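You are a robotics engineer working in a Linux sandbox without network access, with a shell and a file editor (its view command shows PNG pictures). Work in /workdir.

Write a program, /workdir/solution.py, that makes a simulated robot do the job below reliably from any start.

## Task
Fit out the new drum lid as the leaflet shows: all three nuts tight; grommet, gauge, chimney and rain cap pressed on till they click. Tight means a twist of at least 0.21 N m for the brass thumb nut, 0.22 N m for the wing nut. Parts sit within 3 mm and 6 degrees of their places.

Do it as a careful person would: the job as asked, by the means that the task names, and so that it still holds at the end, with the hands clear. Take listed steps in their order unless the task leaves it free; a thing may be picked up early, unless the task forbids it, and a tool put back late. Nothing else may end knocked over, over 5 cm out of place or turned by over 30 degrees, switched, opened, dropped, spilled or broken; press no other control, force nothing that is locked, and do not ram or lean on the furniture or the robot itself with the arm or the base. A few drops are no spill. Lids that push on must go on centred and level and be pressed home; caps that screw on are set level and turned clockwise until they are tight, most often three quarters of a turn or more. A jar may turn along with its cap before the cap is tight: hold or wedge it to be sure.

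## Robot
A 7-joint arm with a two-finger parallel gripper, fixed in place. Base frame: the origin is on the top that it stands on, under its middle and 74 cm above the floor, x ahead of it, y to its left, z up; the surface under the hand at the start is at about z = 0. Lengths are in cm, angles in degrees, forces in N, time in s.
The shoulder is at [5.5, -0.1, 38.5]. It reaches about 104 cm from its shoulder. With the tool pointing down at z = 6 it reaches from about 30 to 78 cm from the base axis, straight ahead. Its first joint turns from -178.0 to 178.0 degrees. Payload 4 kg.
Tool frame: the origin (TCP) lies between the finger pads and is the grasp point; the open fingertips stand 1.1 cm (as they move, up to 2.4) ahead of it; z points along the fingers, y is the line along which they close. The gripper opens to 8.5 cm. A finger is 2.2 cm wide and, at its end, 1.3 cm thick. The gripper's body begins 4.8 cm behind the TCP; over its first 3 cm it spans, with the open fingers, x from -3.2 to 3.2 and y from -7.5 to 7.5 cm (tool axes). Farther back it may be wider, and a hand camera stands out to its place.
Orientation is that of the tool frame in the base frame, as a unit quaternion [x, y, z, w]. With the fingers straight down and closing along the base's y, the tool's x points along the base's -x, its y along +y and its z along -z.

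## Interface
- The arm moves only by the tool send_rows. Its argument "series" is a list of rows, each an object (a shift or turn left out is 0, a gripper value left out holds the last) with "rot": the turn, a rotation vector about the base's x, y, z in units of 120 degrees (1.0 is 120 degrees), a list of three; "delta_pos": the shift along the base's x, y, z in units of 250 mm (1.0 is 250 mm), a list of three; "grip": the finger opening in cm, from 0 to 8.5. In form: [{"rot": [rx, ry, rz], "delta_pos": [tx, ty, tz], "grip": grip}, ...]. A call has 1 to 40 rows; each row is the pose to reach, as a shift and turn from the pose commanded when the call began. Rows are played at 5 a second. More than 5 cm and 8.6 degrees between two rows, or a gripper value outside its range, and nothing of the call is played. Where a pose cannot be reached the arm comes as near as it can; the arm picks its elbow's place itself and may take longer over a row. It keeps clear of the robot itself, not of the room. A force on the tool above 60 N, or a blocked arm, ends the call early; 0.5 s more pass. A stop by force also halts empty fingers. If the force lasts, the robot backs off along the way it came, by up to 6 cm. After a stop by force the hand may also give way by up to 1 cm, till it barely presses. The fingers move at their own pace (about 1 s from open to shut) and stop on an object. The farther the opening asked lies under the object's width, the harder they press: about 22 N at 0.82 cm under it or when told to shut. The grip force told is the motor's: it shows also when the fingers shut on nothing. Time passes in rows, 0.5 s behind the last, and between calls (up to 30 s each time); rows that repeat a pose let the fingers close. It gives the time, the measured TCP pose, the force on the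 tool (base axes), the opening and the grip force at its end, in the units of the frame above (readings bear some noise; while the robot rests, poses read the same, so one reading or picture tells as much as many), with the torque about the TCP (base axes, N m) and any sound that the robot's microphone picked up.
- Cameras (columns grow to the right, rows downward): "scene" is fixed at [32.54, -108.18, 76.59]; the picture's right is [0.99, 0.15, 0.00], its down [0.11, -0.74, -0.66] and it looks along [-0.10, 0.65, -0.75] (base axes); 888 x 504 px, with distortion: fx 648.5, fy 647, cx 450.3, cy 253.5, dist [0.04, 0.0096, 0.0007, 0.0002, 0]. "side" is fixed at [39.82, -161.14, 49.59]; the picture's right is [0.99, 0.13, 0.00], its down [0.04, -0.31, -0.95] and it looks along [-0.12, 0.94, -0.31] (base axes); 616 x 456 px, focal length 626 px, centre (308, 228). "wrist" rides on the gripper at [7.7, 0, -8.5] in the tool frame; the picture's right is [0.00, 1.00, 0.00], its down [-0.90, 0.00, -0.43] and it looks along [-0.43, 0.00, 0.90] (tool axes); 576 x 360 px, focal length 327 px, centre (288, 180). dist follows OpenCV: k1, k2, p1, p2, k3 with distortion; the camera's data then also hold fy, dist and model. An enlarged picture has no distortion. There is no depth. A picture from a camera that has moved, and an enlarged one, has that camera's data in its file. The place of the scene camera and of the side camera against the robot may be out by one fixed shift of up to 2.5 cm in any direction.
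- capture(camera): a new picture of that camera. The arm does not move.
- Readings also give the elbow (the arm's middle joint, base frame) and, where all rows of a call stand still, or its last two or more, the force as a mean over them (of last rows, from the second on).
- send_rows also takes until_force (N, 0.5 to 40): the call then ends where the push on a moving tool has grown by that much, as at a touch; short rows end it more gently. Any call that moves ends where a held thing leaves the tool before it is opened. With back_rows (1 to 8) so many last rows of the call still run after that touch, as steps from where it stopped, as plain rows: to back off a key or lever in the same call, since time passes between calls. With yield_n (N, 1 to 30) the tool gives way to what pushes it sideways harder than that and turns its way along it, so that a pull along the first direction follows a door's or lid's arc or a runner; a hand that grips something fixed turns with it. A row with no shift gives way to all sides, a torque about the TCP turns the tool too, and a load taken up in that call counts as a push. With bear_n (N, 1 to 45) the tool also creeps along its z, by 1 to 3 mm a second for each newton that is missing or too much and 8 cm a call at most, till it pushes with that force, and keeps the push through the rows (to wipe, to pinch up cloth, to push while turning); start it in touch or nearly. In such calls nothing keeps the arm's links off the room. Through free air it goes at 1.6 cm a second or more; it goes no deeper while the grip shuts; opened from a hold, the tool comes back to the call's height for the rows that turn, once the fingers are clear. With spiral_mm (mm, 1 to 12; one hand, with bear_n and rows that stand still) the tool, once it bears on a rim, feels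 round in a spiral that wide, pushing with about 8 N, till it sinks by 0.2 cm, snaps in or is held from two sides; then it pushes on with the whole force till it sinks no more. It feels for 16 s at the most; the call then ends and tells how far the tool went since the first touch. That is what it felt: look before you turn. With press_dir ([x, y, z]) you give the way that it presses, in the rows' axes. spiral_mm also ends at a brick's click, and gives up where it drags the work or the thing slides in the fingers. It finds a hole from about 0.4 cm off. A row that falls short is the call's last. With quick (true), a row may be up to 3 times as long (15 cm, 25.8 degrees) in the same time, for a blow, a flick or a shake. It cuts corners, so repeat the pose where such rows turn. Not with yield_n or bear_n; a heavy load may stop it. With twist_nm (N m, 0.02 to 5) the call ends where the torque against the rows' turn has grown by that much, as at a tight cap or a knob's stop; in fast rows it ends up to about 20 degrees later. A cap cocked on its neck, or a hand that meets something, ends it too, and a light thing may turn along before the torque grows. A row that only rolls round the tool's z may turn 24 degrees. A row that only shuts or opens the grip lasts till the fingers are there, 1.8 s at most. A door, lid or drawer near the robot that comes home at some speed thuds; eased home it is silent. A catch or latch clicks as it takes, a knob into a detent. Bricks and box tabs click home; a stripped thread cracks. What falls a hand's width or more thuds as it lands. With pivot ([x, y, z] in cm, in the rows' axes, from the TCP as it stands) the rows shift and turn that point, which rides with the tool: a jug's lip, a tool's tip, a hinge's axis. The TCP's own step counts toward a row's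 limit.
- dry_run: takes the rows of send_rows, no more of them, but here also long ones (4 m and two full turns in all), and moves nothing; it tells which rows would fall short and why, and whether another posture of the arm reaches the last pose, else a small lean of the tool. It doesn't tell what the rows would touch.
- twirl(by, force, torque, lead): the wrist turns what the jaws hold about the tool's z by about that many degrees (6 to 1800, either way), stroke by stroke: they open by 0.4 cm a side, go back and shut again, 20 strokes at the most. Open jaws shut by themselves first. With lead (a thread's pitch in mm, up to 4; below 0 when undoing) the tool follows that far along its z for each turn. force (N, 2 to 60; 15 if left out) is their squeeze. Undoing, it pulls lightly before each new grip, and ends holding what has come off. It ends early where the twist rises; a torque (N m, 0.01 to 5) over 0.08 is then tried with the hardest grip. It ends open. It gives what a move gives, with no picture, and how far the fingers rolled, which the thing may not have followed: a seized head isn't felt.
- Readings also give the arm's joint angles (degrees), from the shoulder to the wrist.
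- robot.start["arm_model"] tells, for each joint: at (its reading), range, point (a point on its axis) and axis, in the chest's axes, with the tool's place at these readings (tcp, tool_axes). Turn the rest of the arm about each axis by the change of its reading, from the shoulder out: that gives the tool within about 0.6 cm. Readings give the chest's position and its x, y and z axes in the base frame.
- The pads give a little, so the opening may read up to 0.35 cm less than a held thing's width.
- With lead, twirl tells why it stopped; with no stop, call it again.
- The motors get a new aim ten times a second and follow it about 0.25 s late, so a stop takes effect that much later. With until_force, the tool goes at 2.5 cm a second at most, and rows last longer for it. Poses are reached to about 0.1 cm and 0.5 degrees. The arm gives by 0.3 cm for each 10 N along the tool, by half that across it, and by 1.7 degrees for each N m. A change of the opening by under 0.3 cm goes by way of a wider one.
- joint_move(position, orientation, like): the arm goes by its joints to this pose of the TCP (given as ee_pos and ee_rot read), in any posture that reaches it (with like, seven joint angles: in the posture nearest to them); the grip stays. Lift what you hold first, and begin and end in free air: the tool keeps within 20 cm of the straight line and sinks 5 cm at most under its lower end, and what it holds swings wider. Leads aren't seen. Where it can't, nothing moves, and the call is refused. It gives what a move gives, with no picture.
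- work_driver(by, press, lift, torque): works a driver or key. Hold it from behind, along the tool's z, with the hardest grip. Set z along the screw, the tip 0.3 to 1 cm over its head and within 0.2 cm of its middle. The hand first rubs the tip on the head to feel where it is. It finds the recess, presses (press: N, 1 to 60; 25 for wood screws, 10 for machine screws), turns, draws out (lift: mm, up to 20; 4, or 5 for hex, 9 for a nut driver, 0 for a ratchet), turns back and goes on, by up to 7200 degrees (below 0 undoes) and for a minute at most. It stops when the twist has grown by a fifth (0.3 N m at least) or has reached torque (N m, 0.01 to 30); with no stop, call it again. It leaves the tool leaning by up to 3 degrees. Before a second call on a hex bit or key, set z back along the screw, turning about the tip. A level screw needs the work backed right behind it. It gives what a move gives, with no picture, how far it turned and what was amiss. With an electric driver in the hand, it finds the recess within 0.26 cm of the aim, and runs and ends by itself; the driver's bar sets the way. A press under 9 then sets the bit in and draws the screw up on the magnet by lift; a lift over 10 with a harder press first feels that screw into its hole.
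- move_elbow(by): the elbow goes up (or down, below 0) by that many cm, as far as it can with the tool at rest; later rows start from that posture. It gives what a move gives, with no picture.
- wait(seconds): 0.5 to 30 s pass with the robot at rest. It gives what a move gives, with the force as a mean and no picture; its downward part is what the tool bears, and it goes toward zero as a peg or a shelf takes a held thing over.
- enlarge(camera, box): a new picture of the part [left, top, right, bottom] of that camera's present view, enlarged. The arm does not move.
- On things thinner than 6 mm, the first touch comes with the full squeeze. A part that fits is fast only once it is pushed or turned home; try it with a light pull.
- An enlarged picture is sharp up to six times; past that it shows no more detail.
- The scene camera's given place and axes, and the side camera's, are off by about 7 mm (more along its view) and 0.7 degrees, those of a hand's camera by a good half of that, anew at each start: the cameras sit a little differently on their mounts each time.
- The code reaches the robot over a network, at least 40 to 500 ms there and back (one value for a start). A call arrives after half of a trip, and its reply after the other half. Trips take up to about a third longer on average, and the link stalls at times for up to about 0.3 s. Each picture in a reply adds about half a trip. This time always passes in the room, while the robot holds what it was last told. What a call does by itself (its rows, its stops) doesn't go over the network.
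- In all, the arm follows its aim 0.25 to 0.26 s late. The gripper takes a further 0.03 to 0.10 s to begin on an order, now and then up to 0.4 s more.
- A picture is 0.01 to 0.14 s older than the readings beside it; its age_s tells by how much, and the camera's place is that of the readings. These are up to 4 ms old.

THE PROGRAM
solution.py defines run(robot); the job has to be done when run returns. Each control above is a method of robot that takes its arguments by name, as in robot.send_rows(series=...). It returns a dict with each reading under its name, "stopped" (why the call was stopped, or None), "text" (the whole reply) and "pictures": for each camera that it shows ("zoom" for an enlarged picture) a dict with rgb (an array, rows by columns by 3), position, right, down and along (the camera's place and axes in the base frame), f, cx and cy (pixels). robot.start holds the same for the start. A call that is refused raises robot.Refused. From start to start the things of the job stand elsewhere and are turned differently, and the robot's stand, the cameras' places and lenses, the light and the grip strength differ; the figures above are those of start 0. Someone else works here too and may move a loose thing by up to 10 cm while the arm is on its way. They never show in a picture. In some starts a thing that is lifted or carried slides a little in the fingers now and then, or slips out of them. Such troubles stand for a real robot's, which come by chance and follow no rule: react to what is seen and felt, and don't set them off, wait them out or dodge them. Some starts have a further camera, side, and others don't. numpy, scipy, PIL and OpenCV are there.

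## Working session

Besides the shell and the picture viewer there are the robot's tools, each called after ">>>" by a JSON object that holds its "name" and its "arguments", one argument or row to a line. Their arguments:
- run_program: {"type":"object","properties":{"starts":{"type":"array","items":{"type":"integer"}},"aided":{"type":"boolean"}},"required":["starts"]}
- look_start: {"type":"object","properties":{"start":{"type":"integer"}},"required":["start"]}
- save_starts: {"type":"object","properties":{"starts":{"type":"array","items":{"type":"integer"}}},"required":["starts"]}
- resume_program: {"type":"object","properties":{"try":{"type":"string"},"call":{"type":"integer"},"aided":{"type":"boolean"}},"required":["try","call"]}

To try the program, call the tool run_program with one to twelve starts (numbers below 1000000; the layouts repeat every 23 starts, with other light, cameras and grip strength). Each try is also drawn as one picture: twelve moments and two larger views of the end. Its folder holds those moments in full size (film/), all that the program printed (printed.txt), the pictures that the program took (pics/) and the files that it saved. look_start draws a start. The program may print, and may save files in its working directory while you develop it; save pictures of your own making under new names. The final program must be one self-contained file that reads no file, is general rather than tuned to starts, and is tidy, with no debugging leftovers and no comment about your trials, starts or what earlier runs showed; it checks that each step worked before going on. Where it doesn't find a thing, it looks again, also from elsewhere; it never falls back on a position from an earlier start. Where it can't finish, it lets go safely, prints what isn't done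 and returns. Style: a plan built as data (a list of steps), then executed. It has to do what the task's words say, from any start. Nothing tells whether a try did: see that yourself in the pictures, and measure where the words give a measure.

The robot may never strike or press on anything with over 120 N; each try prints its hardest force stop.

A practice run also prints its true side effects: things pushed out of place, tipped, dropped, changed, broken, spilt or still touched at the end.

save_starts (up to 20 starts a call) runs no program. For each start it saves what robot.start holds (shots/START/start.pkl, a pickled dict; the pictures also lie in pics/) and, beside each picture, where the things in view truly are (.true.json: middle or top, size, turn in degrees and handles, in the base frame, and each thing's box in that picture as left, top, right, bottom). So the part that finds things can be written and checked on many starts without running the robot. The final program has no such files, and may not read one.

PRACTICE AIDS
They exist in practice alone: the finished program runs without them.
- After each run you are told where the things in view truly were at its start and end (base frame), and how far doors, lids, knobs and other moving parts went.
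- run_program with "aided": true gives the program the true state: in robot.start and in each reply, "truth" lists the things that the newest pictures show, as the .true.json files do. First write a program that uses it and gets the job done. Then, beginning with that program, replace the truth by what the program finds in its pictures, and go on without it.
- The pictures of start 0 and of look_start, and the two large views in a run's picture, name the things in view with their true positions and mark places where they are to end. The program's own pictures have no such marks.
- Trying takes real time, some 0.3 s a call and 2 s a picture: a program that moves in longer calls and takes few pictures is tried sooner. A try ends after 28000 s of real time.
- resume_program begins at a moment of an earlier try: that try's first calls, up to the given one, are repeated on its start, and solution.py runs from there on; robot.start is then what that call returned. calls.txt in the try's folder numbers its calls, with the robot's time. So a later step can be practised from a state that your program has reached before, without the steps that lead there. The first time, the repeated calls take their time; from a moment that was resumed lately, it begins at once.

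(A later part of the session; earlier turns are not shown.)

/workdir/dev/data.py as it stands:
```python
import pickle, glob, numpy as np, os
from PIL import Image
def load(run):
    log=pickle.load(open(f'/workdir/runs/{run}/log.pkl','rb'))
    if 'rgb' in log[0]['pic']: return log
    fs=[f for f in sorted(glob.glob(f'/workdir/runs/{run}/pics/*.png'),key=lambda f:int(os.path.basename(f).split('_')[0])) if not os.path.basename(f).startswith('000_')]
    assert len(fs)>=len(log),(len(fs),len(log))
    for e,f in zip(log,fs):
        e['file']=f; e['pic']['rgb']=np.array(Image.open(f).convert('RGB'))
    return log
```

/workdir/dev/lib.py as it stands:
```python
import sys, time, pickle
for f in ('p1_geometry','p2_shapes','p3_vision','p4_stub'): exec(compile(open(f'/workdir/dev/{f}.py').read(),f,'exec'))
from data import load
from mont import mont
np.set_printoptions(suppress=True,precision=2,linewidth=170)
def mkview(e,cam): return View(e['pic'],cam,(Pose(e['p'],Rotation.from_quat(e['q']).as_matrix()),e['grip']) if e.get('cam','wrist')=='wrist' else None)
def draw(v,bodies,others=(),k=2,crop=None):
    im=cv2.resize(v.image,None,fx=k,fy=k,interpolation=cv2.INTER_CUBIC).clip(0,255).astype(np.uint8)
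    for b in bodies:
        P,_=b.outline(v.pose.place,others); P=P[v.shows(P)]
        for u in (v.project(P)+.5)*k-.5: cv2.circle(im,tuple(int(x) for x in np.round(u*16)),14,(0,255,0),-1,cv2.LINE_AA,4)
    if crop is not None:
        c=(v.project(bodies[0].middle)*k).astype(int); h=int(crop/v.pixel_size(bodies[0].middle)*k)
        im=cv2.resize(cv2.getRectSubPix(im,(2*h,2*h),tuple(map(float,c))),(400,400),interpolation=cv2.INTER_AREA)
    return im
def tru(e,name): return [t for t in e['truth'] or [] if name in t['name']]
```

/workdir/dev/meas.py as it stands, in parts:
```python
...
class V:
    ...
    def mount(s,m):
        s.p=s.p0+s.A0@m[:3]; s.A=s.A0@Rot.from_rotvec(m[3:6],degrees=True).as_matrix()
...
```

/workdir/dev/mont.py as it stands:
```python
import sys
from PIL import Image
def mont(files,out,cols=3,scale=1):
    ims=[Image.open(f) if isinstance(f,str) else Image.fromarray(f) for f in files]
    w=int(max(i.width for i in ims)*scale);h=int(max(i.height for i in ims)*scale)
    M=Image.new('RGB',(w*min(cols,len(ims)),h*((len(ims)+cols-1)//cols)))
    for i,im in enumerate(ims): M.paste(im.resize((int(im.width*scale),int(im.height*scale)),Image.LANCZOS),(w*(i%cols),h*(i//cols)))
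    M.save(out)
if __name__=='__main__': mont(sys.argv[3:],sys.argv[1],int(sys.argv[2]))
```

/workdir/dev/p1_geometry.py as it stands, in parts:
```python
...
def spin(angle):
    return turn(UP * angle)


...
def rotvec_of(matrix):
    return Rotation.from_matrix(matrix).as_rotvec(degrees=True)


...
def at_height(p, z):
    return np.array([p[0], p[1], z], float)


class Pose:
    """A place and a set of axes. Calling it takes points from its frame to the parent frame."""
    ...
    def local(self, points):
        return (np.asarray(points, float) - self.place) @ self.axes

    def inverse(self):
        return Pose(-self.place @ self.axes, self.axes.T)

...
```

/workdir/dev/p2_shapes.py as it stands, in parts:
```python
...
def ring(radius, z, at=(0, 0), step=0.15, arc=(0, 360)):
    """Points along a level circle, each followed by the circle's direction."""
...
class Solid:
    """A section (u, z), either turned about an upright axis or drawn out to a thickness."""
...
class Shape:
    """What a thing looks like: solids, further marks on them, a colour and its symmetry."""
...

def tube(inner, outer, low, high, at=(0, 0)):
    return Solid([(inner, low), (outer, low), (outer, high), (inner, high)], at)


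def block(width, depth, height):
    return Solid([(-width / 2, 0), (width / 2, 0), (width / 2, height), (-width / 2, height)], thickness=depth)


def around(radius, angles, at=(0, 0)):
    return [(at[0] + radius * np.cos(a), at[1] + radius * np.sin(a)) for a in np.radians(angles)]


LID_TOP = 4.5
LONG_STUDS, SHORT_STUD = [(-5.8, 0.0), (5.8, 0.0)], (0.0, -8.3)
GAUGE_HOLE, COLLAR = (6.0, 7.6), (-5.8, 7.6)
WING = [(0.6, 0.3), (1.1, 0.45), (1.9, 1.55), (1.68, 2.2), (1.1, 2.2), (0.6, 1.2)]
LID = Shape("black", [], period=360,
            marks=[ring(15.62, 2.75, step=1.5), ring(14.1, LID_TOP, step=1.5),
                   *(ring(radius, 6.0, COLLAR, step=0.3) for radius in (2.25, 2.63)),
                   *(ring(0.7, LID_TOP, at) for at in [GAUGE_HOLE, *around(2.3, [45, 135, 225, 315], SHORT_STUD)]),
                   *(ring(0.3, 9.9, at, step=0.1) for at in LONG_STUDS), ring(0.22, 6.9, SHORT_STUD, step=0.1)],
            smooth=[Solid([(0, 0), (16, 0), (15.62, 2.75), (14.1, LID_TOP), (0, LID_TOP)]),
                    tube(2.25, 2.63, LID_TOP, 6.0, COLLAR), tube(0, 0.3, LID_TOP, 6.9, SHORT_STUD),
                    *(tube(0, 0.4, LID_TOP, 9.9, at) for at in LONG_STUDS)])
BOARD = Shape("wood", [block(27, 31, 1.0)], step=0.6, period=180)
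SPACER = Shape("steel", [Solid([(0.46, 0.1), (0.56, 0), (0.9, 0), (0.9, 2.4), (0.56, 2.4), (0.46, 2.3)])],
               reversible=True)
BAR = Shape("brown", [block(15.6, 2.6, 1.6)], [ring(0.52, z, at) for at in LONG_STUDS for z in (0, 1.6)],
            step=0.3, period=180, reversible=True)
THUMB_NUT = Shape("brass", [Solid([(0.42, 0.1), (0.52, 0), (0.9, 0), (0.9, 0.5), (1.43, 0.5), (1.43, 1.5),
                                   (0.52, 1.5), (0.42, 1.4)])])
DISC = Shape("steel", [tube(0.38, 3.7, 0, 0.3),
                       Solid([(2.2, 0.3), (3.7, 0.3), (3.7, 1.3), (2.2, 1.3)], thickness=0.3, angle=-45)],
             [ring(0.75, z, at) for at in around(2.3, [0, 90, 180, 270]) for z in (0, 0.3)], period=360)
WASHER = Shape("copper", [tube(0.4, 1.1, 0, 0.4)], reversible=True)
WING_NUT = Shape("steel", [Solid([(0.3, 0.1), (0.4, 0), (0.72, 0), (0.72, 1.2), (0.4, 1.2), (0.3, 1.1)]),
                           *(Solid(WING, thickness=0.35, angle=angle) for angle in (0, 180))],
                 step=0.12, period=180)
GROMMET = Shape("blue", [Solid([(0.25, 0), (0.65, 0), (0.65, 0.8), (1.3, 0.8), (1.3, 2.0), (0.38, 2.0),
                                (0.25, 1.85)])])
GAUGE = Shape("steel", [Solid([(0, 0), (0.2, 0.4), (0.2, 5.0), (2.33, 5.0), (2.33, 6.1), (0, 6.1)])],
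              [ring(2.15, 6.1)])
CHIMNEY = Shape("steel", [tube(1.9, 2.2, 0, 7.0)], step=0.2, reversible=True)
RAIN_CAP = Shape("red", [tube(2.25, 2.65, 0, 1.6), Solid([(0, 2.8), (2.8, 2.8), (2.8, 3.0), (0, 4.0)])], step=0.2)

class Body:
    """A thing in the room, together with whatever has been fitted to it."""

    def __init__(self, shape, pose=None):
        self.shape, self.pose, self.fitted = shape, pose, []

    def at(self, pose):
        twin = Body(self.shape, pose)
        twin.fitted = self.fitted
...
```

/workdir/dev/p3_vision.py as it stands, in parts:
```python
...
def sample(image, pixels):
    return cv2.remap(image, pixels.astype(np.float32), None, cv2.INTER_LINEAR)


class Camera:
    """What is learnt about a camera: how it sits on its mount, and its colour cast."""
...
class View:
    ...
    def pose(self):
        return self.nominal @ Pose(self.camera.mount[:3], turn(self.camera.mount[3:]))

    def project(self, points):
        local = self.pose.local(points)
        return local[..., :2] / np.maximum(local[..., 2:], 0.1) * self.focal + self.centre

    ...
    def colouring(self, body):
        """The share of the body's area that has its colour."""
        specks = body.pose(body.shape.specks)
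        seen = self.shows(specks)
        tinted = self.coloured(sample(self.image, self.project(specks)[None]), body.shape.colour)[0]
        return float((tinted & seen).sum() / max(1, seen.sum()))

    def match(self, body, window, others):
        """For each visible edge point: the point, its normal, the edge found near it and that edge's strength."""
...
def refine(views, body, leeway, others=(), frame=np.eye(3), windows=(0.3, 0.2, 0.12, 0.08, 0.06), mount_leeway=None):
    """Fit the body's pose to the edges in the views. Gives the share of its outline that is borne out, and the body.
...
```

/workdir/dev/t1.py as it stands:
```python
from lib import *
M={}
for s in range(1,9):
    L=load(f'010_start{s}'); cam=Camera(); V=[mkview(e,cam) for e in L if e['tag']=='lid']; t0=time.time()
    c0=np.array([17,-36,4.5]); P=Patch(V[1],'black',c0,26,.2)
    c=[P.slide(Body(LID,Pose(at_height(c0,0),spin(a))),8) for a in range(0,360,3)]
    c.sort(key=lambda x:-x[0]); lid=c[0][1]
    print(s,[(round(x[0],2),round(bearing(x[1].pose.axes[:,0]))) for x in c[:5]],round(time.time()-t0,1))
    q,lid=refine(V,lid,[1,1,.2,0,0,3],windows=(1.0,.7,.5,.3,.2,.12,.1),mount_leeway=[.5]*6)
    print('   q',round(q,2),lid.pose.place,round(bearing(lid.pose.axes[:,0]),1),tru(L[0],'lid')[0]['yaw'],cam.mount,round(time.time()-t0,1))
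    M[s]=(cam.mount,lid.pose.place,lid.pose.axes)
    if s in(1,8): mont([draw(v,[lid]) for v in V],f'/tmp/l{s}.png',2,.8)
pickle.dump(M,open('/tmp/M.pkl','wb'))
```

```bash
cd /workdir/dev; python3 - <<'EOF'
s=open('p2_shapes.py').read()
s=s.replace('ring(15.62, 2.75, step=1.5), ring(14.1, LID_TOP, step=1.5)','ring(15.64, 2.68, step=1.0)').replace('(15.62, 2.75), (14.1, LID_TOP)','(15.64, 2.68), (14.3, LID_TOP)').replace('ring(radius, 6.0, COLLAR, step=0.3) for radius in (2.25, 2.63)','ring(radius, 5.93, COLLAR, step=0.3) for radius in (2.25, 2.65)').replace('tube(2.25, 2.63, LID_TOP, 6.0, COLLAR)','tube(2.25, 2.65, LID_TOP, 5.93, COLLAR)')
open('p2_shapes.py','w').write(s)
EOF
sed -i 's/\[1,1,.2,0,0,3\]/[1,1,.03,0,0,3]/' t1.py; python3 t1.py | grep q
cat >> lib.py <<'EOF'
SH=dict(spacer=SPACER,handle=BAR,thumb=THUMB_NUT,disc=DISC,washer=WASHER,wing=WING_NUT,grommet=GROMMET,gauge=GAUGE,chimney=CHIMNEY,cap=RAIN_CAP)
def calibrated(s):
    M=pickle.load(open('/tmp/M.pkl','rb')); cam=Camera(); cam.mount=M[s][0].copy(); L=load(f'010_start{s}'); lid=Body(LID,Pose(*M[s][1:]))
    v=mkview([e for e in L if e['tag']=='lid'][0],cam); P=lid.pose(ring(11.5,4.5)[:,:3]); c=np.median(sample(v.image,v.project(P)[None])[0],axis=0); cam.cast=(c/c.mean()).astype(np.float32)
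    return L,cam,lid
EOF
cat > t3.py <<'EOF'
from lib import *
ims={}
for s in range(1,9):
    L,cam,lid=calibrated(s)
    for i,e in enumerate(L):
        if not e['tag'].startswith('near1'): continue
        n=e['tag'][6:]; V=[mkview(x,cam) for x in L[i:i+2]]; T=tru(L[i+1],n) or tru(L[5],n)
        if not T: continue
        t=min(T,key=lambda t:np.linalg.norm(np.array(t['centre'][:2])-L[i+1]['p'][:2]))
        if t['tilt']>2: continue
        b=Body(SH[n],Pose(at_height(t['centre'],t['foot_top_z'][0]),spin(t['yaw'])))
        q,f=refine(V,b,[.5,.5,.5,3,3,5 if b.shape.period else 0])
        print(f'{n:8s}',s,'q %.2f'%q,f.pose.place-b.pose.place,rotvec_of(f.pose.axes@b.pose.axes.T),'col',[round(v.colouring(f),2) for v in V])
        ims.setdefault(n,[]).append([draw(v,[f],crop=max(1.8,b.shape.size*.62)) for v in V])
mont(sum((ims[n][0] for n in SH),[]),'/tmp/a.png',5,.95)
EOF
python3 t3.py | sort
```

```text
   q 0.73 [ 13.82 -33.25  -0.04] -46.2 -46.0 [ 0.48  0.13  0.24 -0.22 -0.04  0.37] 2.5
   q 0.71 [ 14.59 -34.84  -0.03] -45.0 -45.0 [ 0.56 -0.08 -0.31  0.02 -0.08  0.08] 2.5
   q 0.78 [ 14.3  -31.77  -0.01] -43.5 -44.0 [ 0.12 -0.21  0.23 -0.78  0.08  0.04] 2.6
   q 0.78 [ 14.79 -33.73  -0.01] -39.4 -40.0 [-0.    0.27  0.41  0.17 -0.28 -0.05] 2.5
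   q 0.76 [ 14.9  -32.58  -0.03] -48.6 -49.0 [-0.11 -0.03  0.62 -0.22  0.11  0.02] 2.4
   q 0.75 [ 14.36 -33.43  -0.02] -46.2 -46.0 [ 0.14 -0.17 -0.22  0.11  0.18  0.02] 2.8
   q 0.77 [ 15.5  -33.75  -0.01] -50.6 -51.0 [ 0.16  0.04 -0.76 -0.27  0.18 -0.11] 2.8
   q 0.76 [ 15.11 -33.23  -0.02] -44.2 -44.0 [-0.04 -0.14  0.   -0.2  -0.35  0.19] 2.9
cap      2 q 0.67 [-0.02 -0.08 -0.12] [ 0.29 -0.1   0.  ] col [0.97, 0.97]
cap      7 q 0.74 [-0.02 -0.07 -0.14] [-0.66 -0.76 -0.  ] col [0.97, 0.95]
cap      8 q 0.67 [ 0.03 -0.02 -0.11] [-0.69 -0.91 -0.  ] col [0.96, 0.95]
chimney  1 q 0.66 [-0.08  0.05 -0.1 ] [ 0.44  0.17 -0.  ] col [0.28, 0.24]
chimney  5 q 0.63 [-0.03  0.12 -0.17] [ 0.32 -0.01  0.  ] col [0.26, 0.24]
disc     2 q 0.56 [ 0.01 -0.08 -0.15] [-0.39  0.3   0.65] col [0.84, 0.79]
disc     3 q 0.58 [-0.04 -0.07 -0.08] [-0.55  1.16  0.04] col [0.82, 0.8]
disc     5 q 0.59 [-0.    0.06 -0.17] [-0.5   1.21  0.49] col [0.83, 0.82]
disc     7 q 0.63 [-0.06 -0.01 -0.17] [-0.71  0.89  0.06] col [0.85, 0.85]
disc     8 q 0.56 [ 0.07  0.   -0.1 ] [-1.12  0.57  0.06] col [0.84, 0.84]
gauge    1 q 0.74 [ 0.08  0.04 -0.09] [-0.09 -0.8  -0.  ] col [0.97, 0.81]
gauge    2 q 0.69 [ 0.1  -0.1  -0.08] [-0.33 -0.57 -0.  ] col [0.95, 0.78]
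gauge    3 q 0.77 [ 0.1  -0.09 -0.03] [-0.46 -0.74  0.  ] col [0.94, 0.78]
gauge    4 q 0.79 [-0.01 -0.08 -0.05] [-0.42 -0.49  0.  ] col [0.96, 0.81]
gauge    5 q 0.75 [ 0.07  0.   -0.08] [-0.79 -0.56  0.  ] col [0.95, 0.76]
gauge    6 q 0.79 [-0.02 -0.02 -0.06] [-0.64 -0.56 -0.  ] col [0.94, 0.76]
grommet  1 q 0.79 [-0.09  0.03 -0.16] [1.05 0.64 0.  ] col [0.88, 0.86]
grommet  2 q 0.68 [-0.03 -0.1  -0.14] [0.36 0.6  0.  ] col [0.86, 0.89]
grommet  3 q 0.82 [-0.04 -0.04 -0.14] [1.36 0.4  0.  ] col [0.91, 0.89]
grommet  4 q 0.75 [-0.07 -0.06 -0.08] [-0.03  0.27  0.  ] col [0.9, 0.88]
grommet  5 q 0.71 [-0.    0.1  -0.19] [0.75 0.26 0.  ] col [0.91, 0.9]
grommet  7 q 0.76 [ 0.01 -0.15 -0.05] [-0.9  -0.17  0.  ] col [0.81, 0.86]
grommet  8 q 0.75 [ 0.05 -0.04 -0.11] [-0.27 -0.68 -0.  ] col [0.82, 0.9]
handle   1 q 0.66 [-0.07  0.   -0.13] [-2.03  1.38 -0.01] col [0.87, 0.92]
handle   3 q 0.72 [-0.01 -0.04 -0.18] [ 0.12  0.28 -0.09] col [0.93, 0.94]
handle   4 q 0.72 [-0.06 -0.06 -0.15] [0.28 0.71 0.04] col [0.9, 0.93]
handle   6 q 0.71 [-0.14  0.03 -0.2 ] [ 0.24  0.56 -0.12] col [0.9, 0.93]
handle   7 q 0.75 [ 0.02 -0.07 -0.15] [ 0.2   0.06 -0.16] col [0.93, 0.92]
spacer   1 q 0.66 [-0.06 -0.01 -0.21] [-0.2  -0.43 -0.  ] col [0.81, 0.52]
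spacer   2 q 0.58 [-0.01 -0.13 -0.27] [ 0.06 -0.52  0.  ] col [0.7, 0.45]
spacer   3 q 0.65 [-0.02 -0.11 -0.16] [ 0.04 -0.09 -0.  ] col [0.62, 0.49]
spacer   4 q 0.60 [-0.07 -0.03 -0.19] [ 0.05  0.28 -0.  ] col [0.63, 0.54]
spacer   6 q 0.70 [-0.18 -0.03 -0.13] [0.38 0.36 0.  ] col [0.82, 0.49]
spacer   8 q 0.67 [ 0.01 -0.04 -0.2 ] [0.33 0.18 0.  ] col [0.71, 0.53]
thumb    5 q 0.73 [ 0.07  0.09 -0.16] [-1.04 -1.43  0.  ] col [0.81, 0.77]
thumb    7 q 0.76 [ 0.01 -0.08 -0.08] [-0.96 -0.96 -0.  ] col [0.81, 0.7]
washer   2 q 0.69 [ 0.04 -0.07 -0.13] [-3.66 -3.71 -0.  ] col [0.71, 0.8]
washer   3 q 0.77 [ 0.   -0.02 -0.2 ] [-3.82 -2.82 -0.  ] col [0.81, 0.9]
washer   4 q 0.74 [-0.08 -0.06 -0.19] [-3.9  -2.36  0.  ] col [0.73, 0.84]
washer   5 q 0.79 [ 0.04  0.12 -0.22] [-3.96 -3.79 -0.  ] col [0.55, 0.85]
washer   8 q 0.72 [ 0.06  0.02 -0.16] [-4.69 -2.01 -0.  ] col [0.83, 0.81]
wing     1 q 0.57 [-0.09  0.02 -0.07] [ 1.   -0.26  0.44] col [0.67, 0.69]
wing     4 q 0.64 [-0.06 -0.01 -0.1 ] [ 0.17 -0.39  0.38] col [0.69, 0.75]
wing     6 q 0.67 [-0.16  0.02 -0.03] [0.77 0.31 0.1 ] col [0.64, 0.65]
wing     7 q 0.62 [-0.02 -0.08 -0.07] [ 0.51 -0.14 -0.22] col [0.67, 0.74]
wing     8 q 0.62 [-0.03 -0.04 -0.11] [0.3  0.11 0.03] col [0.68, 0.74]
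```

View /tmp/a.png

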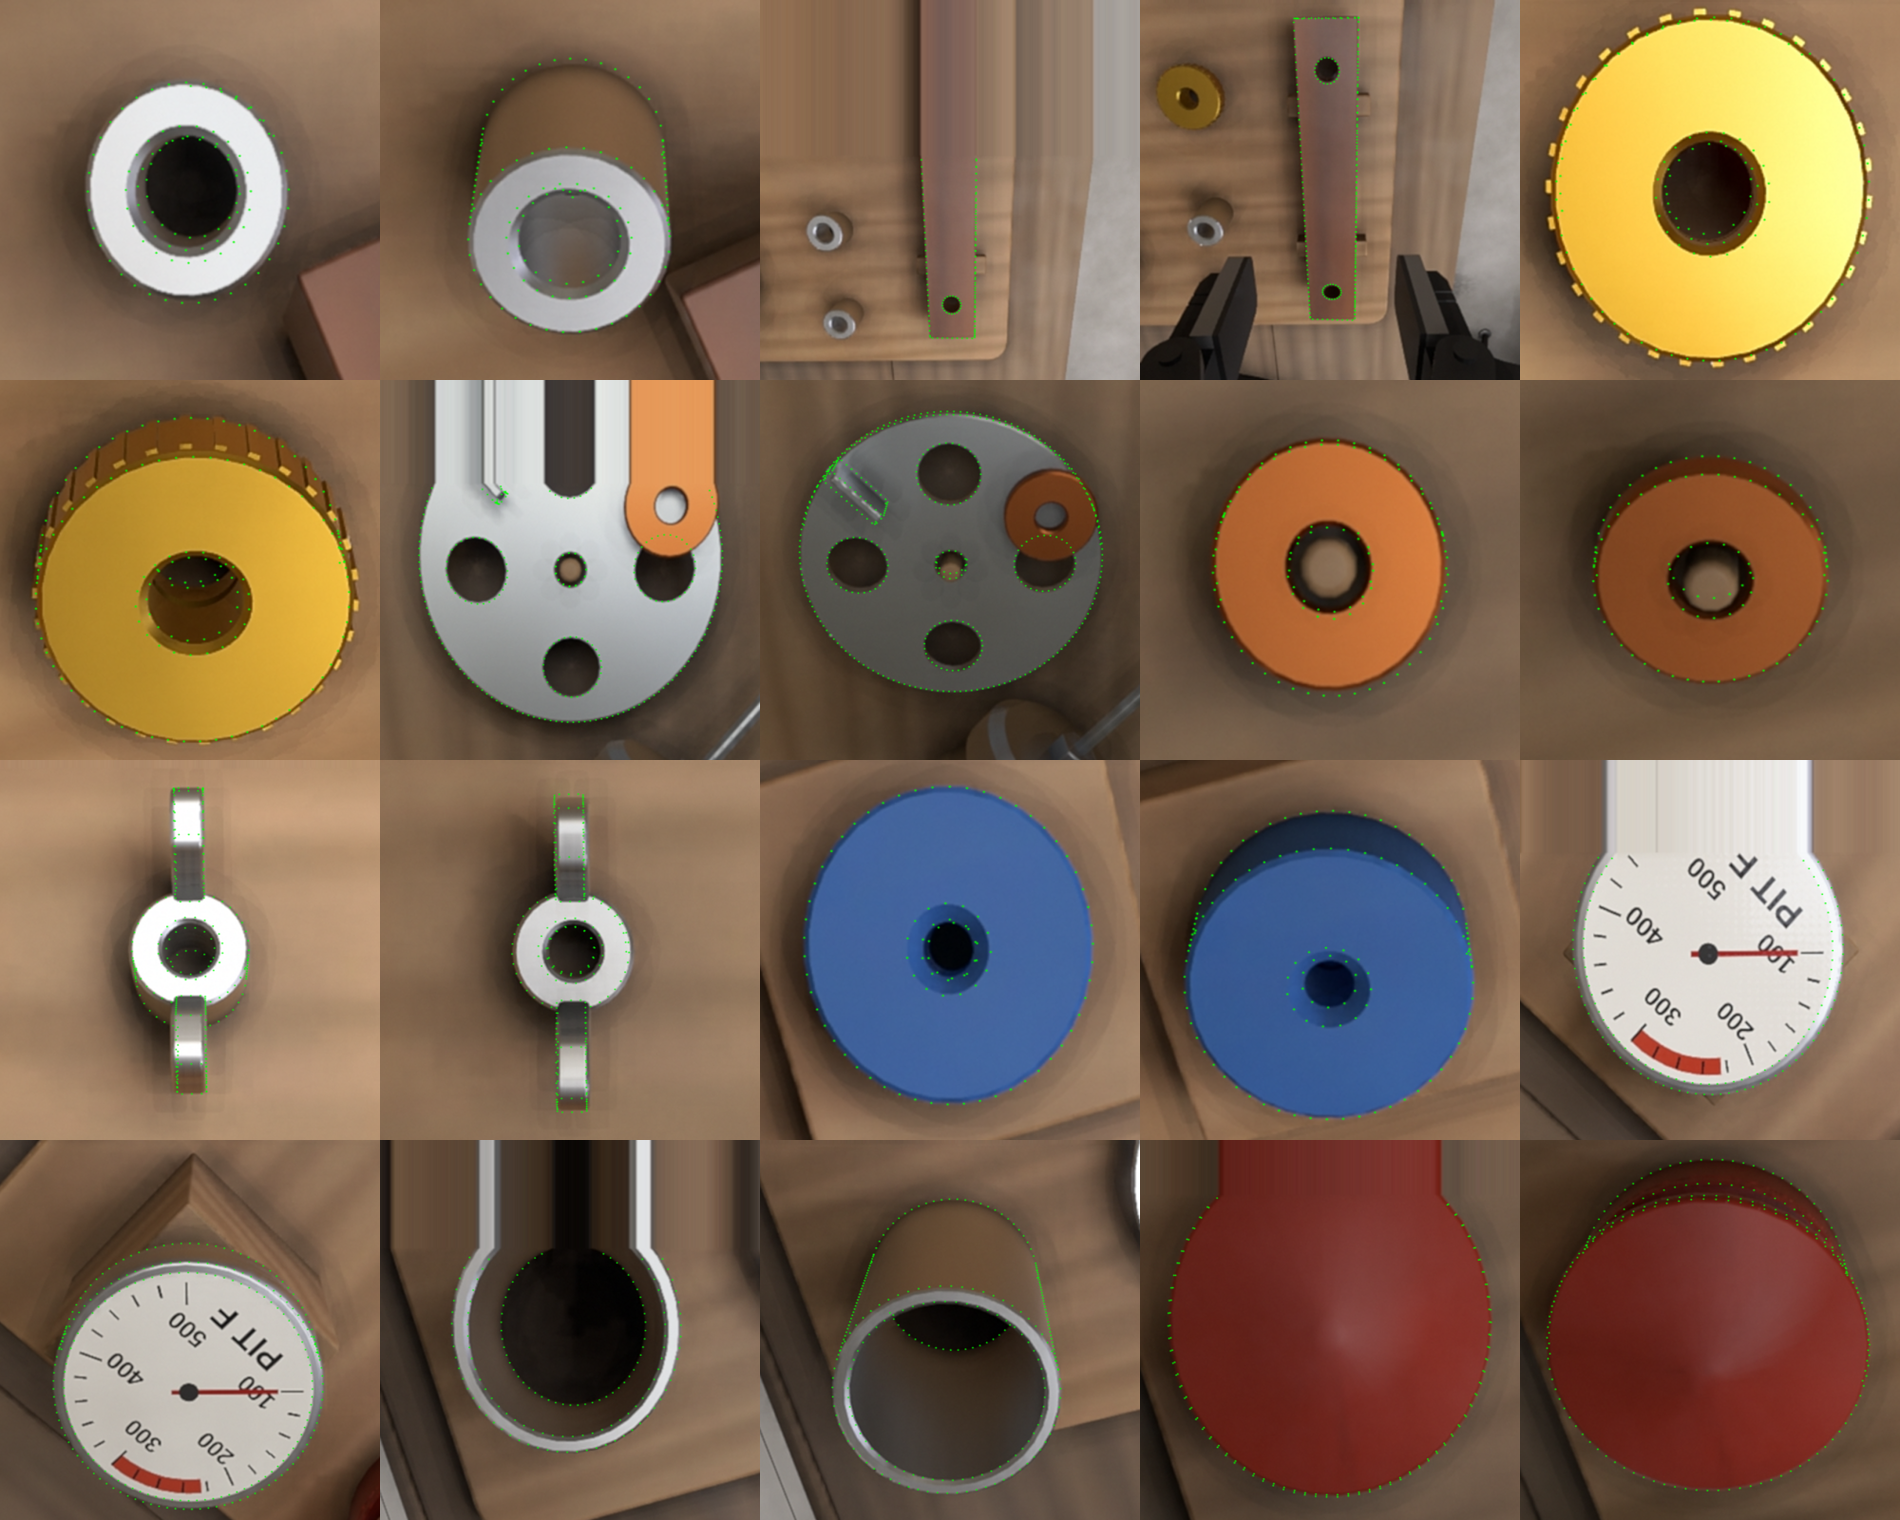

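```bash
cd /workdir/dev; cat > t4.py <<'EOF'
from lib import *
M=pickle.load(open('/tmp/M.pkl','rb'))
for s in (2,3,5,8):
    L,cam,lid=calibrated(s); V=[mkview(e,cam) for e in L if e['tag']=='lid']
    obs=[(v,*v.match(lid,.1,())) for v in V]; m0=cam.mount.copy()
    for mask in ([0,0,0],[1,0,0],[0,1,0],[1,1,0],[1,1,1]):
        def res(x):
            cam.mount=m0+x[:6]; out=[]
            for v,p,n,f,st in obs:
                l=lid.pose.local(p); k=np.hypot(l[:,0],l[:,1])<14; l[:,:2]*=1+x[11]*mask[1]/100
                q=v.pose.local(Pose(lid.pose.place+x[6:9],spin(x[9])@lid.pose.axes)(l)); u=q[:,:2]/q[:,2:]
                u=u*(1+x[10]*mask[0]/100)*(1+x[12]*mask[2]/100*(u**2).sum(1))[:,None]
                out.append((((u*v.focal+v.centre-f)*n).sum(1)*st)[k])
            return np.concatenate(out+[x*1e-3])
        from scipy.optimize import least_squares
        r=least_squares(res,np.zeros(13),loss='cauchy',f_scale=.4); print(s,mask,round(r.cost,1),'mount',m0+r.x[:6],'lid z',round(lid.pose.place[2]+r.x[8],2),'f%,scale%,k1',r.x[10:])
EOF
python3 t4.py; cat ../runs/010_start2/pics/021_zoom.json; ls ../runs/010_start2/pics | head -30
```

```text
2 [0, 0, 0] 49.4 mount [ 0.55 -0.06 -0.15  0.15 -0.07  0.  ] lid z -0.22 f%,scale%,k1 [0. 0. 0.]
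2 [1, 0, 0] 48.4 mount [ 0.55 -0.05 -0.04  0.16 -0.08  0.13] lid z -0.23 f%,scale%,k1 [-0.45  0.    0.  ]
2 [0, 1, 0] 48.3 mount [ 0.55 -0.05 -0.02  0.17 -0.09  0.09] lid z -0.25 f%,scale%,k1 [ 0.   -0.47  0.  ]
2 [1, 1, 0] 48.3 mount [ 0.55 -0.05 -0.02  0.17 -0.09  0.09] lid z -0.24 f%,scale%,k1 [-0.06 -0.41  0.  ]
2 [1, 1, 1] 47.6 mount [ 0.55 -0.05  0.04  0.16 -0.07  0.18] lid z -0.24 f%,scale%,k1 [-0.16 -0.41 -1.29]
3 [0, 0, 0] 37.5 mount [ 0.11 -0.2   0.27 -0.73  0.1   0.25] lid z -0.08 f%,scale%,k1 [0. 0. 0.]
3 [1, 0, 0] 37.4 mount [ 0.12 -0.2   0.29 -0.73  0.09  0.29] lid z -0.08 f%,scale%,k1 [-0.1  0.   0. ]
3 [0, 1, 0] 37.4 mount [ 0.12 -0.2   0.29 -0.73  0.09  0.27] lid z -0.08 f%,scale%,k1 [ 0.  -0.1  0. ]
3 [1, 1, 0] 37.4 mount [ 0.12 -0.2   0.29 -0.73  0.09  0.28] lid z -0.08 f%,scale%,k1 [-0.03 -0.07  0.  ]
3 [1, 1, 1] 37.4 mount [ 0.12 -0.2   0.29 -0.73  0.09  0.28] lid z -0.08 f%,scale%,k1 [-0.03 -0.07  0.07]
5 [0, 0, 0] 40.0 mount [-0.11 -0.04  0.76 -0.14  0.12  0.02] lid z -0.22 f%,scale%,k1 [0. 0. 0.]
5 [1, 0, 0] 38.8 mount [-0.11 -0.04  0.84 -0.15  0.11  0.1 ] lid z -0.22 f%,scale%,k1 [-0.36  0.    0.  ]
5 [0, 1, 0] 38.9 mount [-0.1  -0.03  0.85 -0.14  0.11  0.08] lid z -0.23 f%,scale%,k1 [ 0.   -0.36  0.  ]
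5 [1, 1, 0] 38.8 mount [-0.1  -0.04  0.85 -0.14  0.11  0.09] lid z -0.22 f%,scale%,k1 [-0.28 -0.09  0.  ]
5 [1, 1, 1] 38.4 mount [-0.1  -0.03  0.81 -0.13  0.09  0.22] lid z -0.23 f%,scale%,k1 [-0.13 -0.22  1.16]
8 [0, 0, 0] 41.5 mount [-0.05 -0.11  0.07 -0.11 -0.34  0.34] lid z -0.12 f%,scale%,k1 [0. 0. 0.]
8 [1, 0, 0] 41.3 mount [-0.05 -0.11  0.11 -0.11 -0.35  0.45] lid z -0.12 f%,scale%,k1 [-0.18  0.    0.  ]
8 [0, 1, 0] 41.2 mount [-0.04 -0.11  0.13 -0.11 -0.35  0.46] lid z -0.13 f%,scale%,k1 [ 0.   -0.23  0.  ]
8 [1, 1, 0] 41.1 mount [-0.04 -0.11  0.13 -0.1  -0.35  0.42] lid z -0.13 f%,scale%,k1 [ 0.32 -0.54  0.  ]
8 [1, 1, 1] 41.1 mount [-0.04 -0.11  0.12 -0.1  -0.35  0.46] lid z -0.14 f%,scale%,k1 [ 0.37 -0.57  0.26]
{"position": [53.56, -56.18, 28.03], "right": [-1.0, 0.0014, -0.0005], "down": [0.0012, 0.9044, 0.4267], "along": [0.001, 0.4267, -0.9044], "f": 990.9, "cx": 294.1, "cy": 545.7, "age_s": 0.034}000_scene.json
000_scene.png
000_side.json
000_side.png
000_wrist.json
000_wrist.png
003_scene.json
003_scene.png
005_wrist.json
005_wrist.png
008_wrist.json
008_wrist.png
010_wrist.json
010_wrist.png
013_wrist.json
013_wrist.png
015_wrist.json
015_wrist.png
017_wrist.json
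017_wrist.png
021_zoom.json
021_zoom.png
023_zoom.json
023_zoom.png
029_zoom.json
029_zoom.png
032_zoom.json
032_zoom.png
034_zoom.json
034_zoom.png
```

```bash
cd /workdir/dev; cat > t5.py <<'EOF'
from lib import *
from PIL import Image
ims=[]
for s,tag,k in ((4,'after',0),(5,'after',0),(7,'after',0),(1,'after',0)):
    pass
L,cam,lid=calibrated(2)
D={s:calibrated(s) for s in (1,2,4,5,7,8)}
g=lambda s,t:[e for e in D[s][0] if e['tag']==t][0]['pic']['rgb']
mont([g(1,'carried spacer'),g(5,'carried thumb'),g(2,'carried grommet'),g(2,'carried cap'),g(5,'carried chimney'),g(2,'near1 disc'),g(2,'carried washer'),g(5,'carried disc'),g(5,'carried gauge')],'/tmp/a.png',3,1.1)
EOF
python3 t5.py; ls ../start0/pics ../pics
```

```text
../pics:

../start0/pics:
000_scene.json
000_scene.png
000_side.json
000_side.png
000_wrist.json
000_wrist.png
```

View /tmp/a.png

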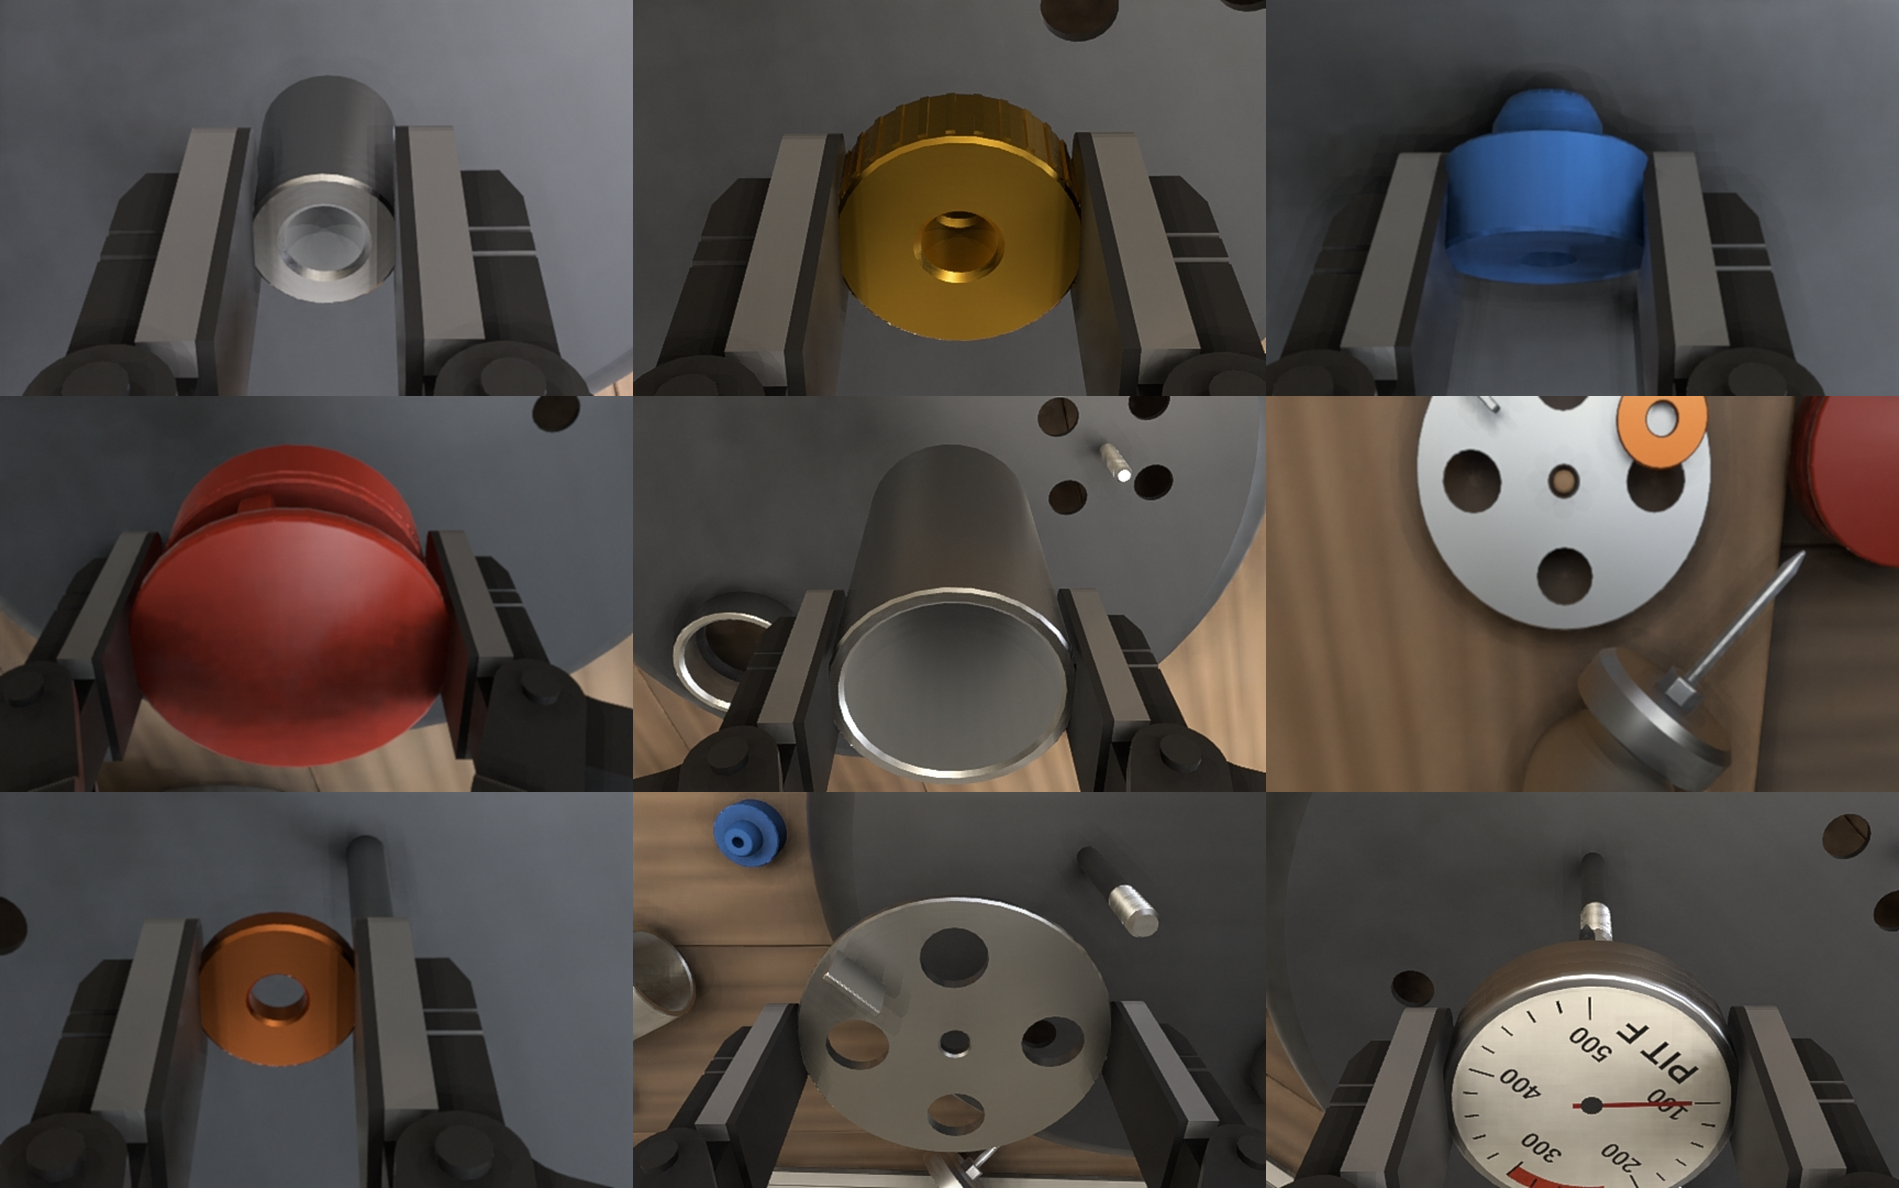

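```bash
cd /workdir/dev; python3 - <<'EOF'
s=open('p2_shapes.py').read()
a=s.index('def tube('); b=s.index('def block(')
s=s[:a]+'''def tube(inner, outer, low, high, at=(0, 0)):
    return Solid([(inner, low), (outer, low), (outer, high), (inner, high)], at)


def bush(bore, radius, height, lead_in, bevel):
    """A ring standing on z = 0, with its bore's and its outer edges broken."""
    return Solid([(bore, lead_in), (bore + lead_in, 0), (radius - bevel, 0), (radius, bevel), (radius, height - bevel),
                  (radius - bevel, height), (bore + lead_in, height), (bore, height - lead_in)])


'''+s[b:]
a=s.index('SPACER ='); b=s.index('class Body')
s=s[:a]+'''SPACER = Shape("steel", [bush(0.45, 0.9, 2.4, 0.1, 0.06)], reversible=True)
BAR = Shape("brown", [block(15.6, 2.6, 1.6)], [ring(0.52, z, at) for at in LONG_STUDS for z in (0, 1.6)],
            step=0.3, period=180, reversible=True)
THUMB_NUT = Shape("brass", [Solid([(0.41, 0.09), (0.5, 0), (0.9, 0), (0.9, 0.5), (1.42, 0.5), (1.42, 1.42),
                                   (1.34, 1.5), (0.5, 1.5), (0.41, 1.41)])])
DISC = Shape("steel", [tube(0.36, 3.7, 0, 0.3),
                       Solid([(2.2, 0.3), (3.5, 0.3), (3.5, 1.3), (2.2, 1.3)], thickness=0.3, angle=-45)],
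             [ring(0.75, 0.3, at) for at in around(2.3, [0, 90, 180, 270])], step=0.2, period=360)
WASHER = Shape("copper", [bush(0.35, 1.1, 0.4, 0.06, 0.05)], reversible=True)
WING_NUT = Shape("steel", [bush(0.31, 0.73, 1.2, 0.06, 0.04),
                           *(Solid(WING, thickness=0.37, angle=angle) for angle in (0, 180))], period=180)
GROMMET = Shape("blue", [Solid([(0.22, 0), (0.5, 0), (0.67, 0.35), (0.67, 0.8), (1.3, 0.8), (1.3, 1.96), (1.26, 2.0),
                                (0.37, 2.0), (0.22, 1.85)])])
GAUGE = Shape("steel", [Solid([(0, 0), (0.18, 0.5), (0.18, 4.2), (0.45, 4.2), (0.45, 4.9), (2.3, 4.9), (2.3, 6.02),
                               (2.15, 6.1), (0, 6.1)])], step=0.2)
CHIMNEY = Shape("steel", [bush(1.9, 2.2, 7.0, 0.05, 0.07)], step=0.3, reversible=True)
RAIN_CAP = Shape("red", [tube(2.25, 2.65, 0, 1.6), Solid([(0, 2.8), (2.8, 2.8), (2.8, 3.0), (0, 4.0)])], step=0.2)


'''+s[b:]
open('p2_shapes.py','w').write(s)
EOF
cat > t3.py <<'EOF'
from lib import *
ims={}
for s in range(1,9):
    L,cam,lid=calibrated(s)
    for i,e in enumerate(L):
        if not e['tag'].startswith('near1'): continue
        n=e['tag'][6:]; V=[mkview(x,cam) for x in L[i:i+2]]; T=tru(L[i+1],n) or tru(L[5],n)
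        if not T: continue
        t=min(T,key=lambda t:np.linalg.norm(np.array(t['centre'][:2])-L[i+1]['p'][:2]))
        if t['tilt']>2: continue
        b=Body(SH[n],Pose(at_height(t['centre'],t['foot_top_z'][0]),spin(t['yaw'])))
        q,f=refine(V,b,[.5,.5,.5,3,3,5 if b.shape.period else 0])
        line_=f'{n:8s} {s} q {q:.2f} {f.pose.place-b.pose.place} {rotvec_of(f.pose.axes@b.pose.axes.T)[:2]}'
        q,f=refine(V,b,[.5,.5,.5,0,0,5 if b.shape.period else 0])
        im=[draw(V[1],[f],crop=max(1.8,b.shape.size*.62))]
        if L[i+2]['tag'].startswith('lifted') and L[i+2]['grip']>1:
            tr=open(f'/workdir/runs/010_start{s}/trace.txt').read().split('\n'); k=tr.index(f"picture {i+2} {L[i+2]['tag']}")
            p=np.array(eval(tr[k-2][tr[k-2].index('[',tr[k-2].index(' t ')):].split(' F ')[0]))
            v=mkview(L[i+2],cam); tool=v.hand[0]; held=Pose(p,tool.axes).inverse()@f.pose
            q,g=refine([v],Body(b.shape,tool@held),[.2,.1,.2,.5,3,1 if b.shape.period else 0],frame=tool.axes)
            h2=tool.inverse()@g.pose
            line_+=f' | hand q {q:.2f} pred {held.place} diff {h2.place-held.place} tilt {rotvec_of(h2.axes@held.axes.T)[1]:.1f}'
            im.append(draw(v,[g],crop=max(1.8,b.shape.size*.62)))
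        print(line_)
        if len(im)==2 or n not in ims: ims[n]=(im*2)[:2]
mont(sum((ims[n] for n in SH),[]),'/tmp/a.png',5,.95)
EOF
python3 t3.py | sort
```

```text
cap      2 q 0.67 [-0.02 -0.08 -0.12] [ 0.29 -0.1 ] | hand q 0.68 pred [0.05 0.06 2.64] diff [-0.03 -0.02 -0.01] tilt -0.8
cap      7 q 0.74 [-0.02 -0.07 -0.14] [-0.66 -0.76] | hand q 0.73 pred [0.07 0.13 2.84] diff [-0.02 -0.08  0.01] tilt -0.5
cap      8 q 0.67 [ 0.03 -0.02 -0.11] [-0.69 -0.91] | hand q 0.69 pred [ 0.12 -0.04  2.81] diff [-0.08 -0.01  0.04] tilt -1.1
chimney  1 q 0.64 [-0.07  0.02 -0.03] [ 0.05 -0.05]
chimney  5 q 0.59 [-0.01  0.08 -0.08] [ 0.03 -0.13] | hand q 0.43 pred [-0.06  0.05  6.76] diff [ 0.1  -0.08  0.27] tilt 0.9
disc     2 q 0.54 [ 0.01 -0.09 -0.14] [-0.31  0.34] | hand q 0.54 pred [0.11 0.03 1.57] diff [-0.03 -0.07 -0.05] tilt -0.3
disc     3 q 0.57 [-0.04 -0.07 -0.08] [-0.55  1.07] | hand q 0.60 pred [ 0.08 -0.01  1.46] diff [ 0.04 -0.09 -0.01] tilt -0.1
disc     5 q 0.58 [-0.01  0.05 -0.16] [-0.57  1.11] | hand q 0.64 pred [-0.08  0.01  1.6 ] diff [ 0.03  0.04 -0.07] tilt 0.4
disc     7 q 0.62 [-0.06 -0.01 -0.16] [-0.59  0.71] | hand q 0.66 pred [ 0.04 -0.01  1.58] diff [-0.03  0.05 -0.08] tilt 0.4
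disc     8 q 0.55 [ 0.07 -0.   -0.09] [-0.95  0.73] | hand q 0.59 pred [0.01 0.06 1.51] diff [-0.03 -0.09 -0.05] tilt 0.1
gauge    1 q 0.67 [0.12 0.01 0.01] [-0.09 -1.25]
gauge    2 q 0.66 [ 0.06 -0.04 -0.05] [ 0.31 -0.21] | hand q 0.64 pred [ 0.02 -0.06  7.13] diff [ 0.06  0.05 -0.03] tilt 0.2
gauge    3 q 0.70 [ 0.15 -0.09  0.06] [-0.22 -1.27]
gauge    4 q 0.69 [ 0.07 -0.1   0.08] [-0.24 -1.38] | hand q 0.69 pred [-0.19  0.05  7.04] diff [0.1  0.04 0.05] tilt 0.4
gauge    5 q 0.67 [0.15 0.02 0.01] [-0.39 -1.39] | hand q 0.69 pred [-0.28 -0.1   7.23] diff [0.02 0.07 0.07] tilt 0.1
gauge    6 q 0.71 [ 0.02  0.07 -0.03] [ 0.24 -1.06] | hand q 0.70 pred [-0.11  0.28  7.27] diff [ 0.04 -0.11 -0.02] tilt 0.3
grommet  1 q 0.81 [-0.08  0.01 -0.1 ] [0.75 0.09] | hand q 0.82 pred [0.08 0.03 3.52] diff [-0.06 -0.    0.08] tilt -0.8
grommet  2 q 0.71 [-0.01 -0.11 -0.05] [ 0.69 -0.05] | hand q 0.75 pred [0.34 0.03 3.31] diff [-0.09  0.02  0.18] tilt -0.8
grommet  3 q 0.81 [-0.02 -0.06 -0.08] [ 0.87 -0.16]
grommet  4 q 0.78 [-0.08 -0.05 -0.02] [0.62 0.35] | hand q 0.78 pred [0.26 0.05 3.38] diff [-0.08  0.02  0.15] tilt -0.8
grommet  5 q 0.74 [ 0.01  0.08 -0.1 ] [0.7 0.3] | hand q 0.81 pred [ 0.1  -0.1   3.34] diff [-0.15  0.06  0.16] tilt -0.9
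grommet  7 q 0.79 [-0.   -0.13 -0.01] [ 0.07 -0.19] | hand q 0.81 pred [0.31 0.03 3.27] diff [-0.03  0.08  0.23] tilt 1.2
grommet  8 q 0.78 [ 0.01  0.01 -0.08] [1.29 0.11]
handle   1 q 0.66 [-0.07  0.   -0.13] [-2.03  1.38] | hand q 0.79 pred [-0.03 -0.02  2.68] diff [0.09 0.04 0.05] tilt 1.5
handle   3 q 0.72 [-0.01 -0.04 -0.18] [0.12 0.28]
handle   4 q 0.72 [-0.06 -0.06 -0.15] [0.28 0.71]
handle   6 q 0.71 [-0.14  0.03 -0.2 ] [0.24 0.56]
handle   7 q 0.75 [ 0.02 -0.07 -0.15] [0.2  0.06]
spacer   1 q 0.74 [-0.06 -0.02 -0.08] [0.17 0.06] | hand q 0.26 pred [-0.29 -0.45  4.18] diff [0.07 0.13 0.12] tilt 2.8
spacer   2 q 0.66 [-0.01 -0.14 -0.16] [ 0.3  -0.13] | hand q 0.64 pred [0.05 0.06 3.65] diff [-0.03  0.01 -0.13] tilt 0.7
spacer   3 q 0.74 [-0.02 -0.12 -0.07] [0.17 0.14]
spacer   4 q 0.65 [-0.07 -0.04 -0.11] [-0.02  0.39] | hand q 0.67 pred [-0.16  0.2   3.53] diff [ 0.08 -0.1  -0.06] tilt 0.1
spacer   6 q 0.80 [-0.18 -0.03 -0.02] [0.59 0.53] | hand q 0.71 pred [-0.02  0.14  3.56] diff [ 0.1  -0.04 -0.04] tilt 0.9
spacer   8 q 0.75 [ 0.01 -0.05 -0.12] [0.17 0.19] | hand q 0.67 pred [-0.04 -0.04  3.54] diff [ 0.03  0.02 -0.02] tilt 0.2
thumb    5 q 0.57 [ 0.06  0.09 -0.02] [-0.08 -0.  ] | hand q 0.70 pred [-0.01 -0.11  2.86] diff [ 0.08  0.06 -0.05] tilt -1.4
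thumb    7 q 0.61 [ 0.01 -0.06  0.05] [ 2.17 -0.09] | hand q 0.72 pred [0.14 0.03 2.75] diff [ 0.1   0.09 -0.04] tilt -2.7
washer   2 q 0.72 [ 0.05 -0.09 -0.04] [-1.45 -0.26] | hand q 0.76 pred [0.13 0.02 2.27] diff [ 0.04 -0.    0.03] tilt 0.1
washer   3 q 0.80 [ 0.02 -0.03 -0.13] [-0.24 -1.06] | hand q 0.77 pred [0.04 0.08 2.46] diff [ 0.08 -0.04 -0.08] tilt -0.4
washer   4 q 0.72 [-0.07 -0.07 -0.1 ] [-2.34  1.92]
washer   5 q 0.76 [ 0.05  0.12 -0.19] [-1.72  0.26] | hand q 0.81 pred [-0.11 -0.01  2.52] diff [ 0.08 -0.02 -0.13] tilt 0.5
washer   8 q 0.75 [ 0.06 -0.01 -0.08] [-1.82 -0.19] | hand q 0.77 pred [ 0.01 -0.08  2.37] diff [ 0.09  0.01 -0.05] tilt 0.3
wing     1 q 0.61 [-0.1   0.03 -0.05] [ 1.29 -0.31]
wing     4 q 0.70 [-0.08  0.02 -0.02] [ 0.21 -0.35]
wing     6 q 0.70 [-0.17  0.02  0.01] [0.4  0.28]
wing     7 q 0.69 [-0.04 -0.07  0.02] [0.37 0.02]
wing     8 q 0.67 [-0.04 -0.02 -0.04] [0.29 0.31]
```

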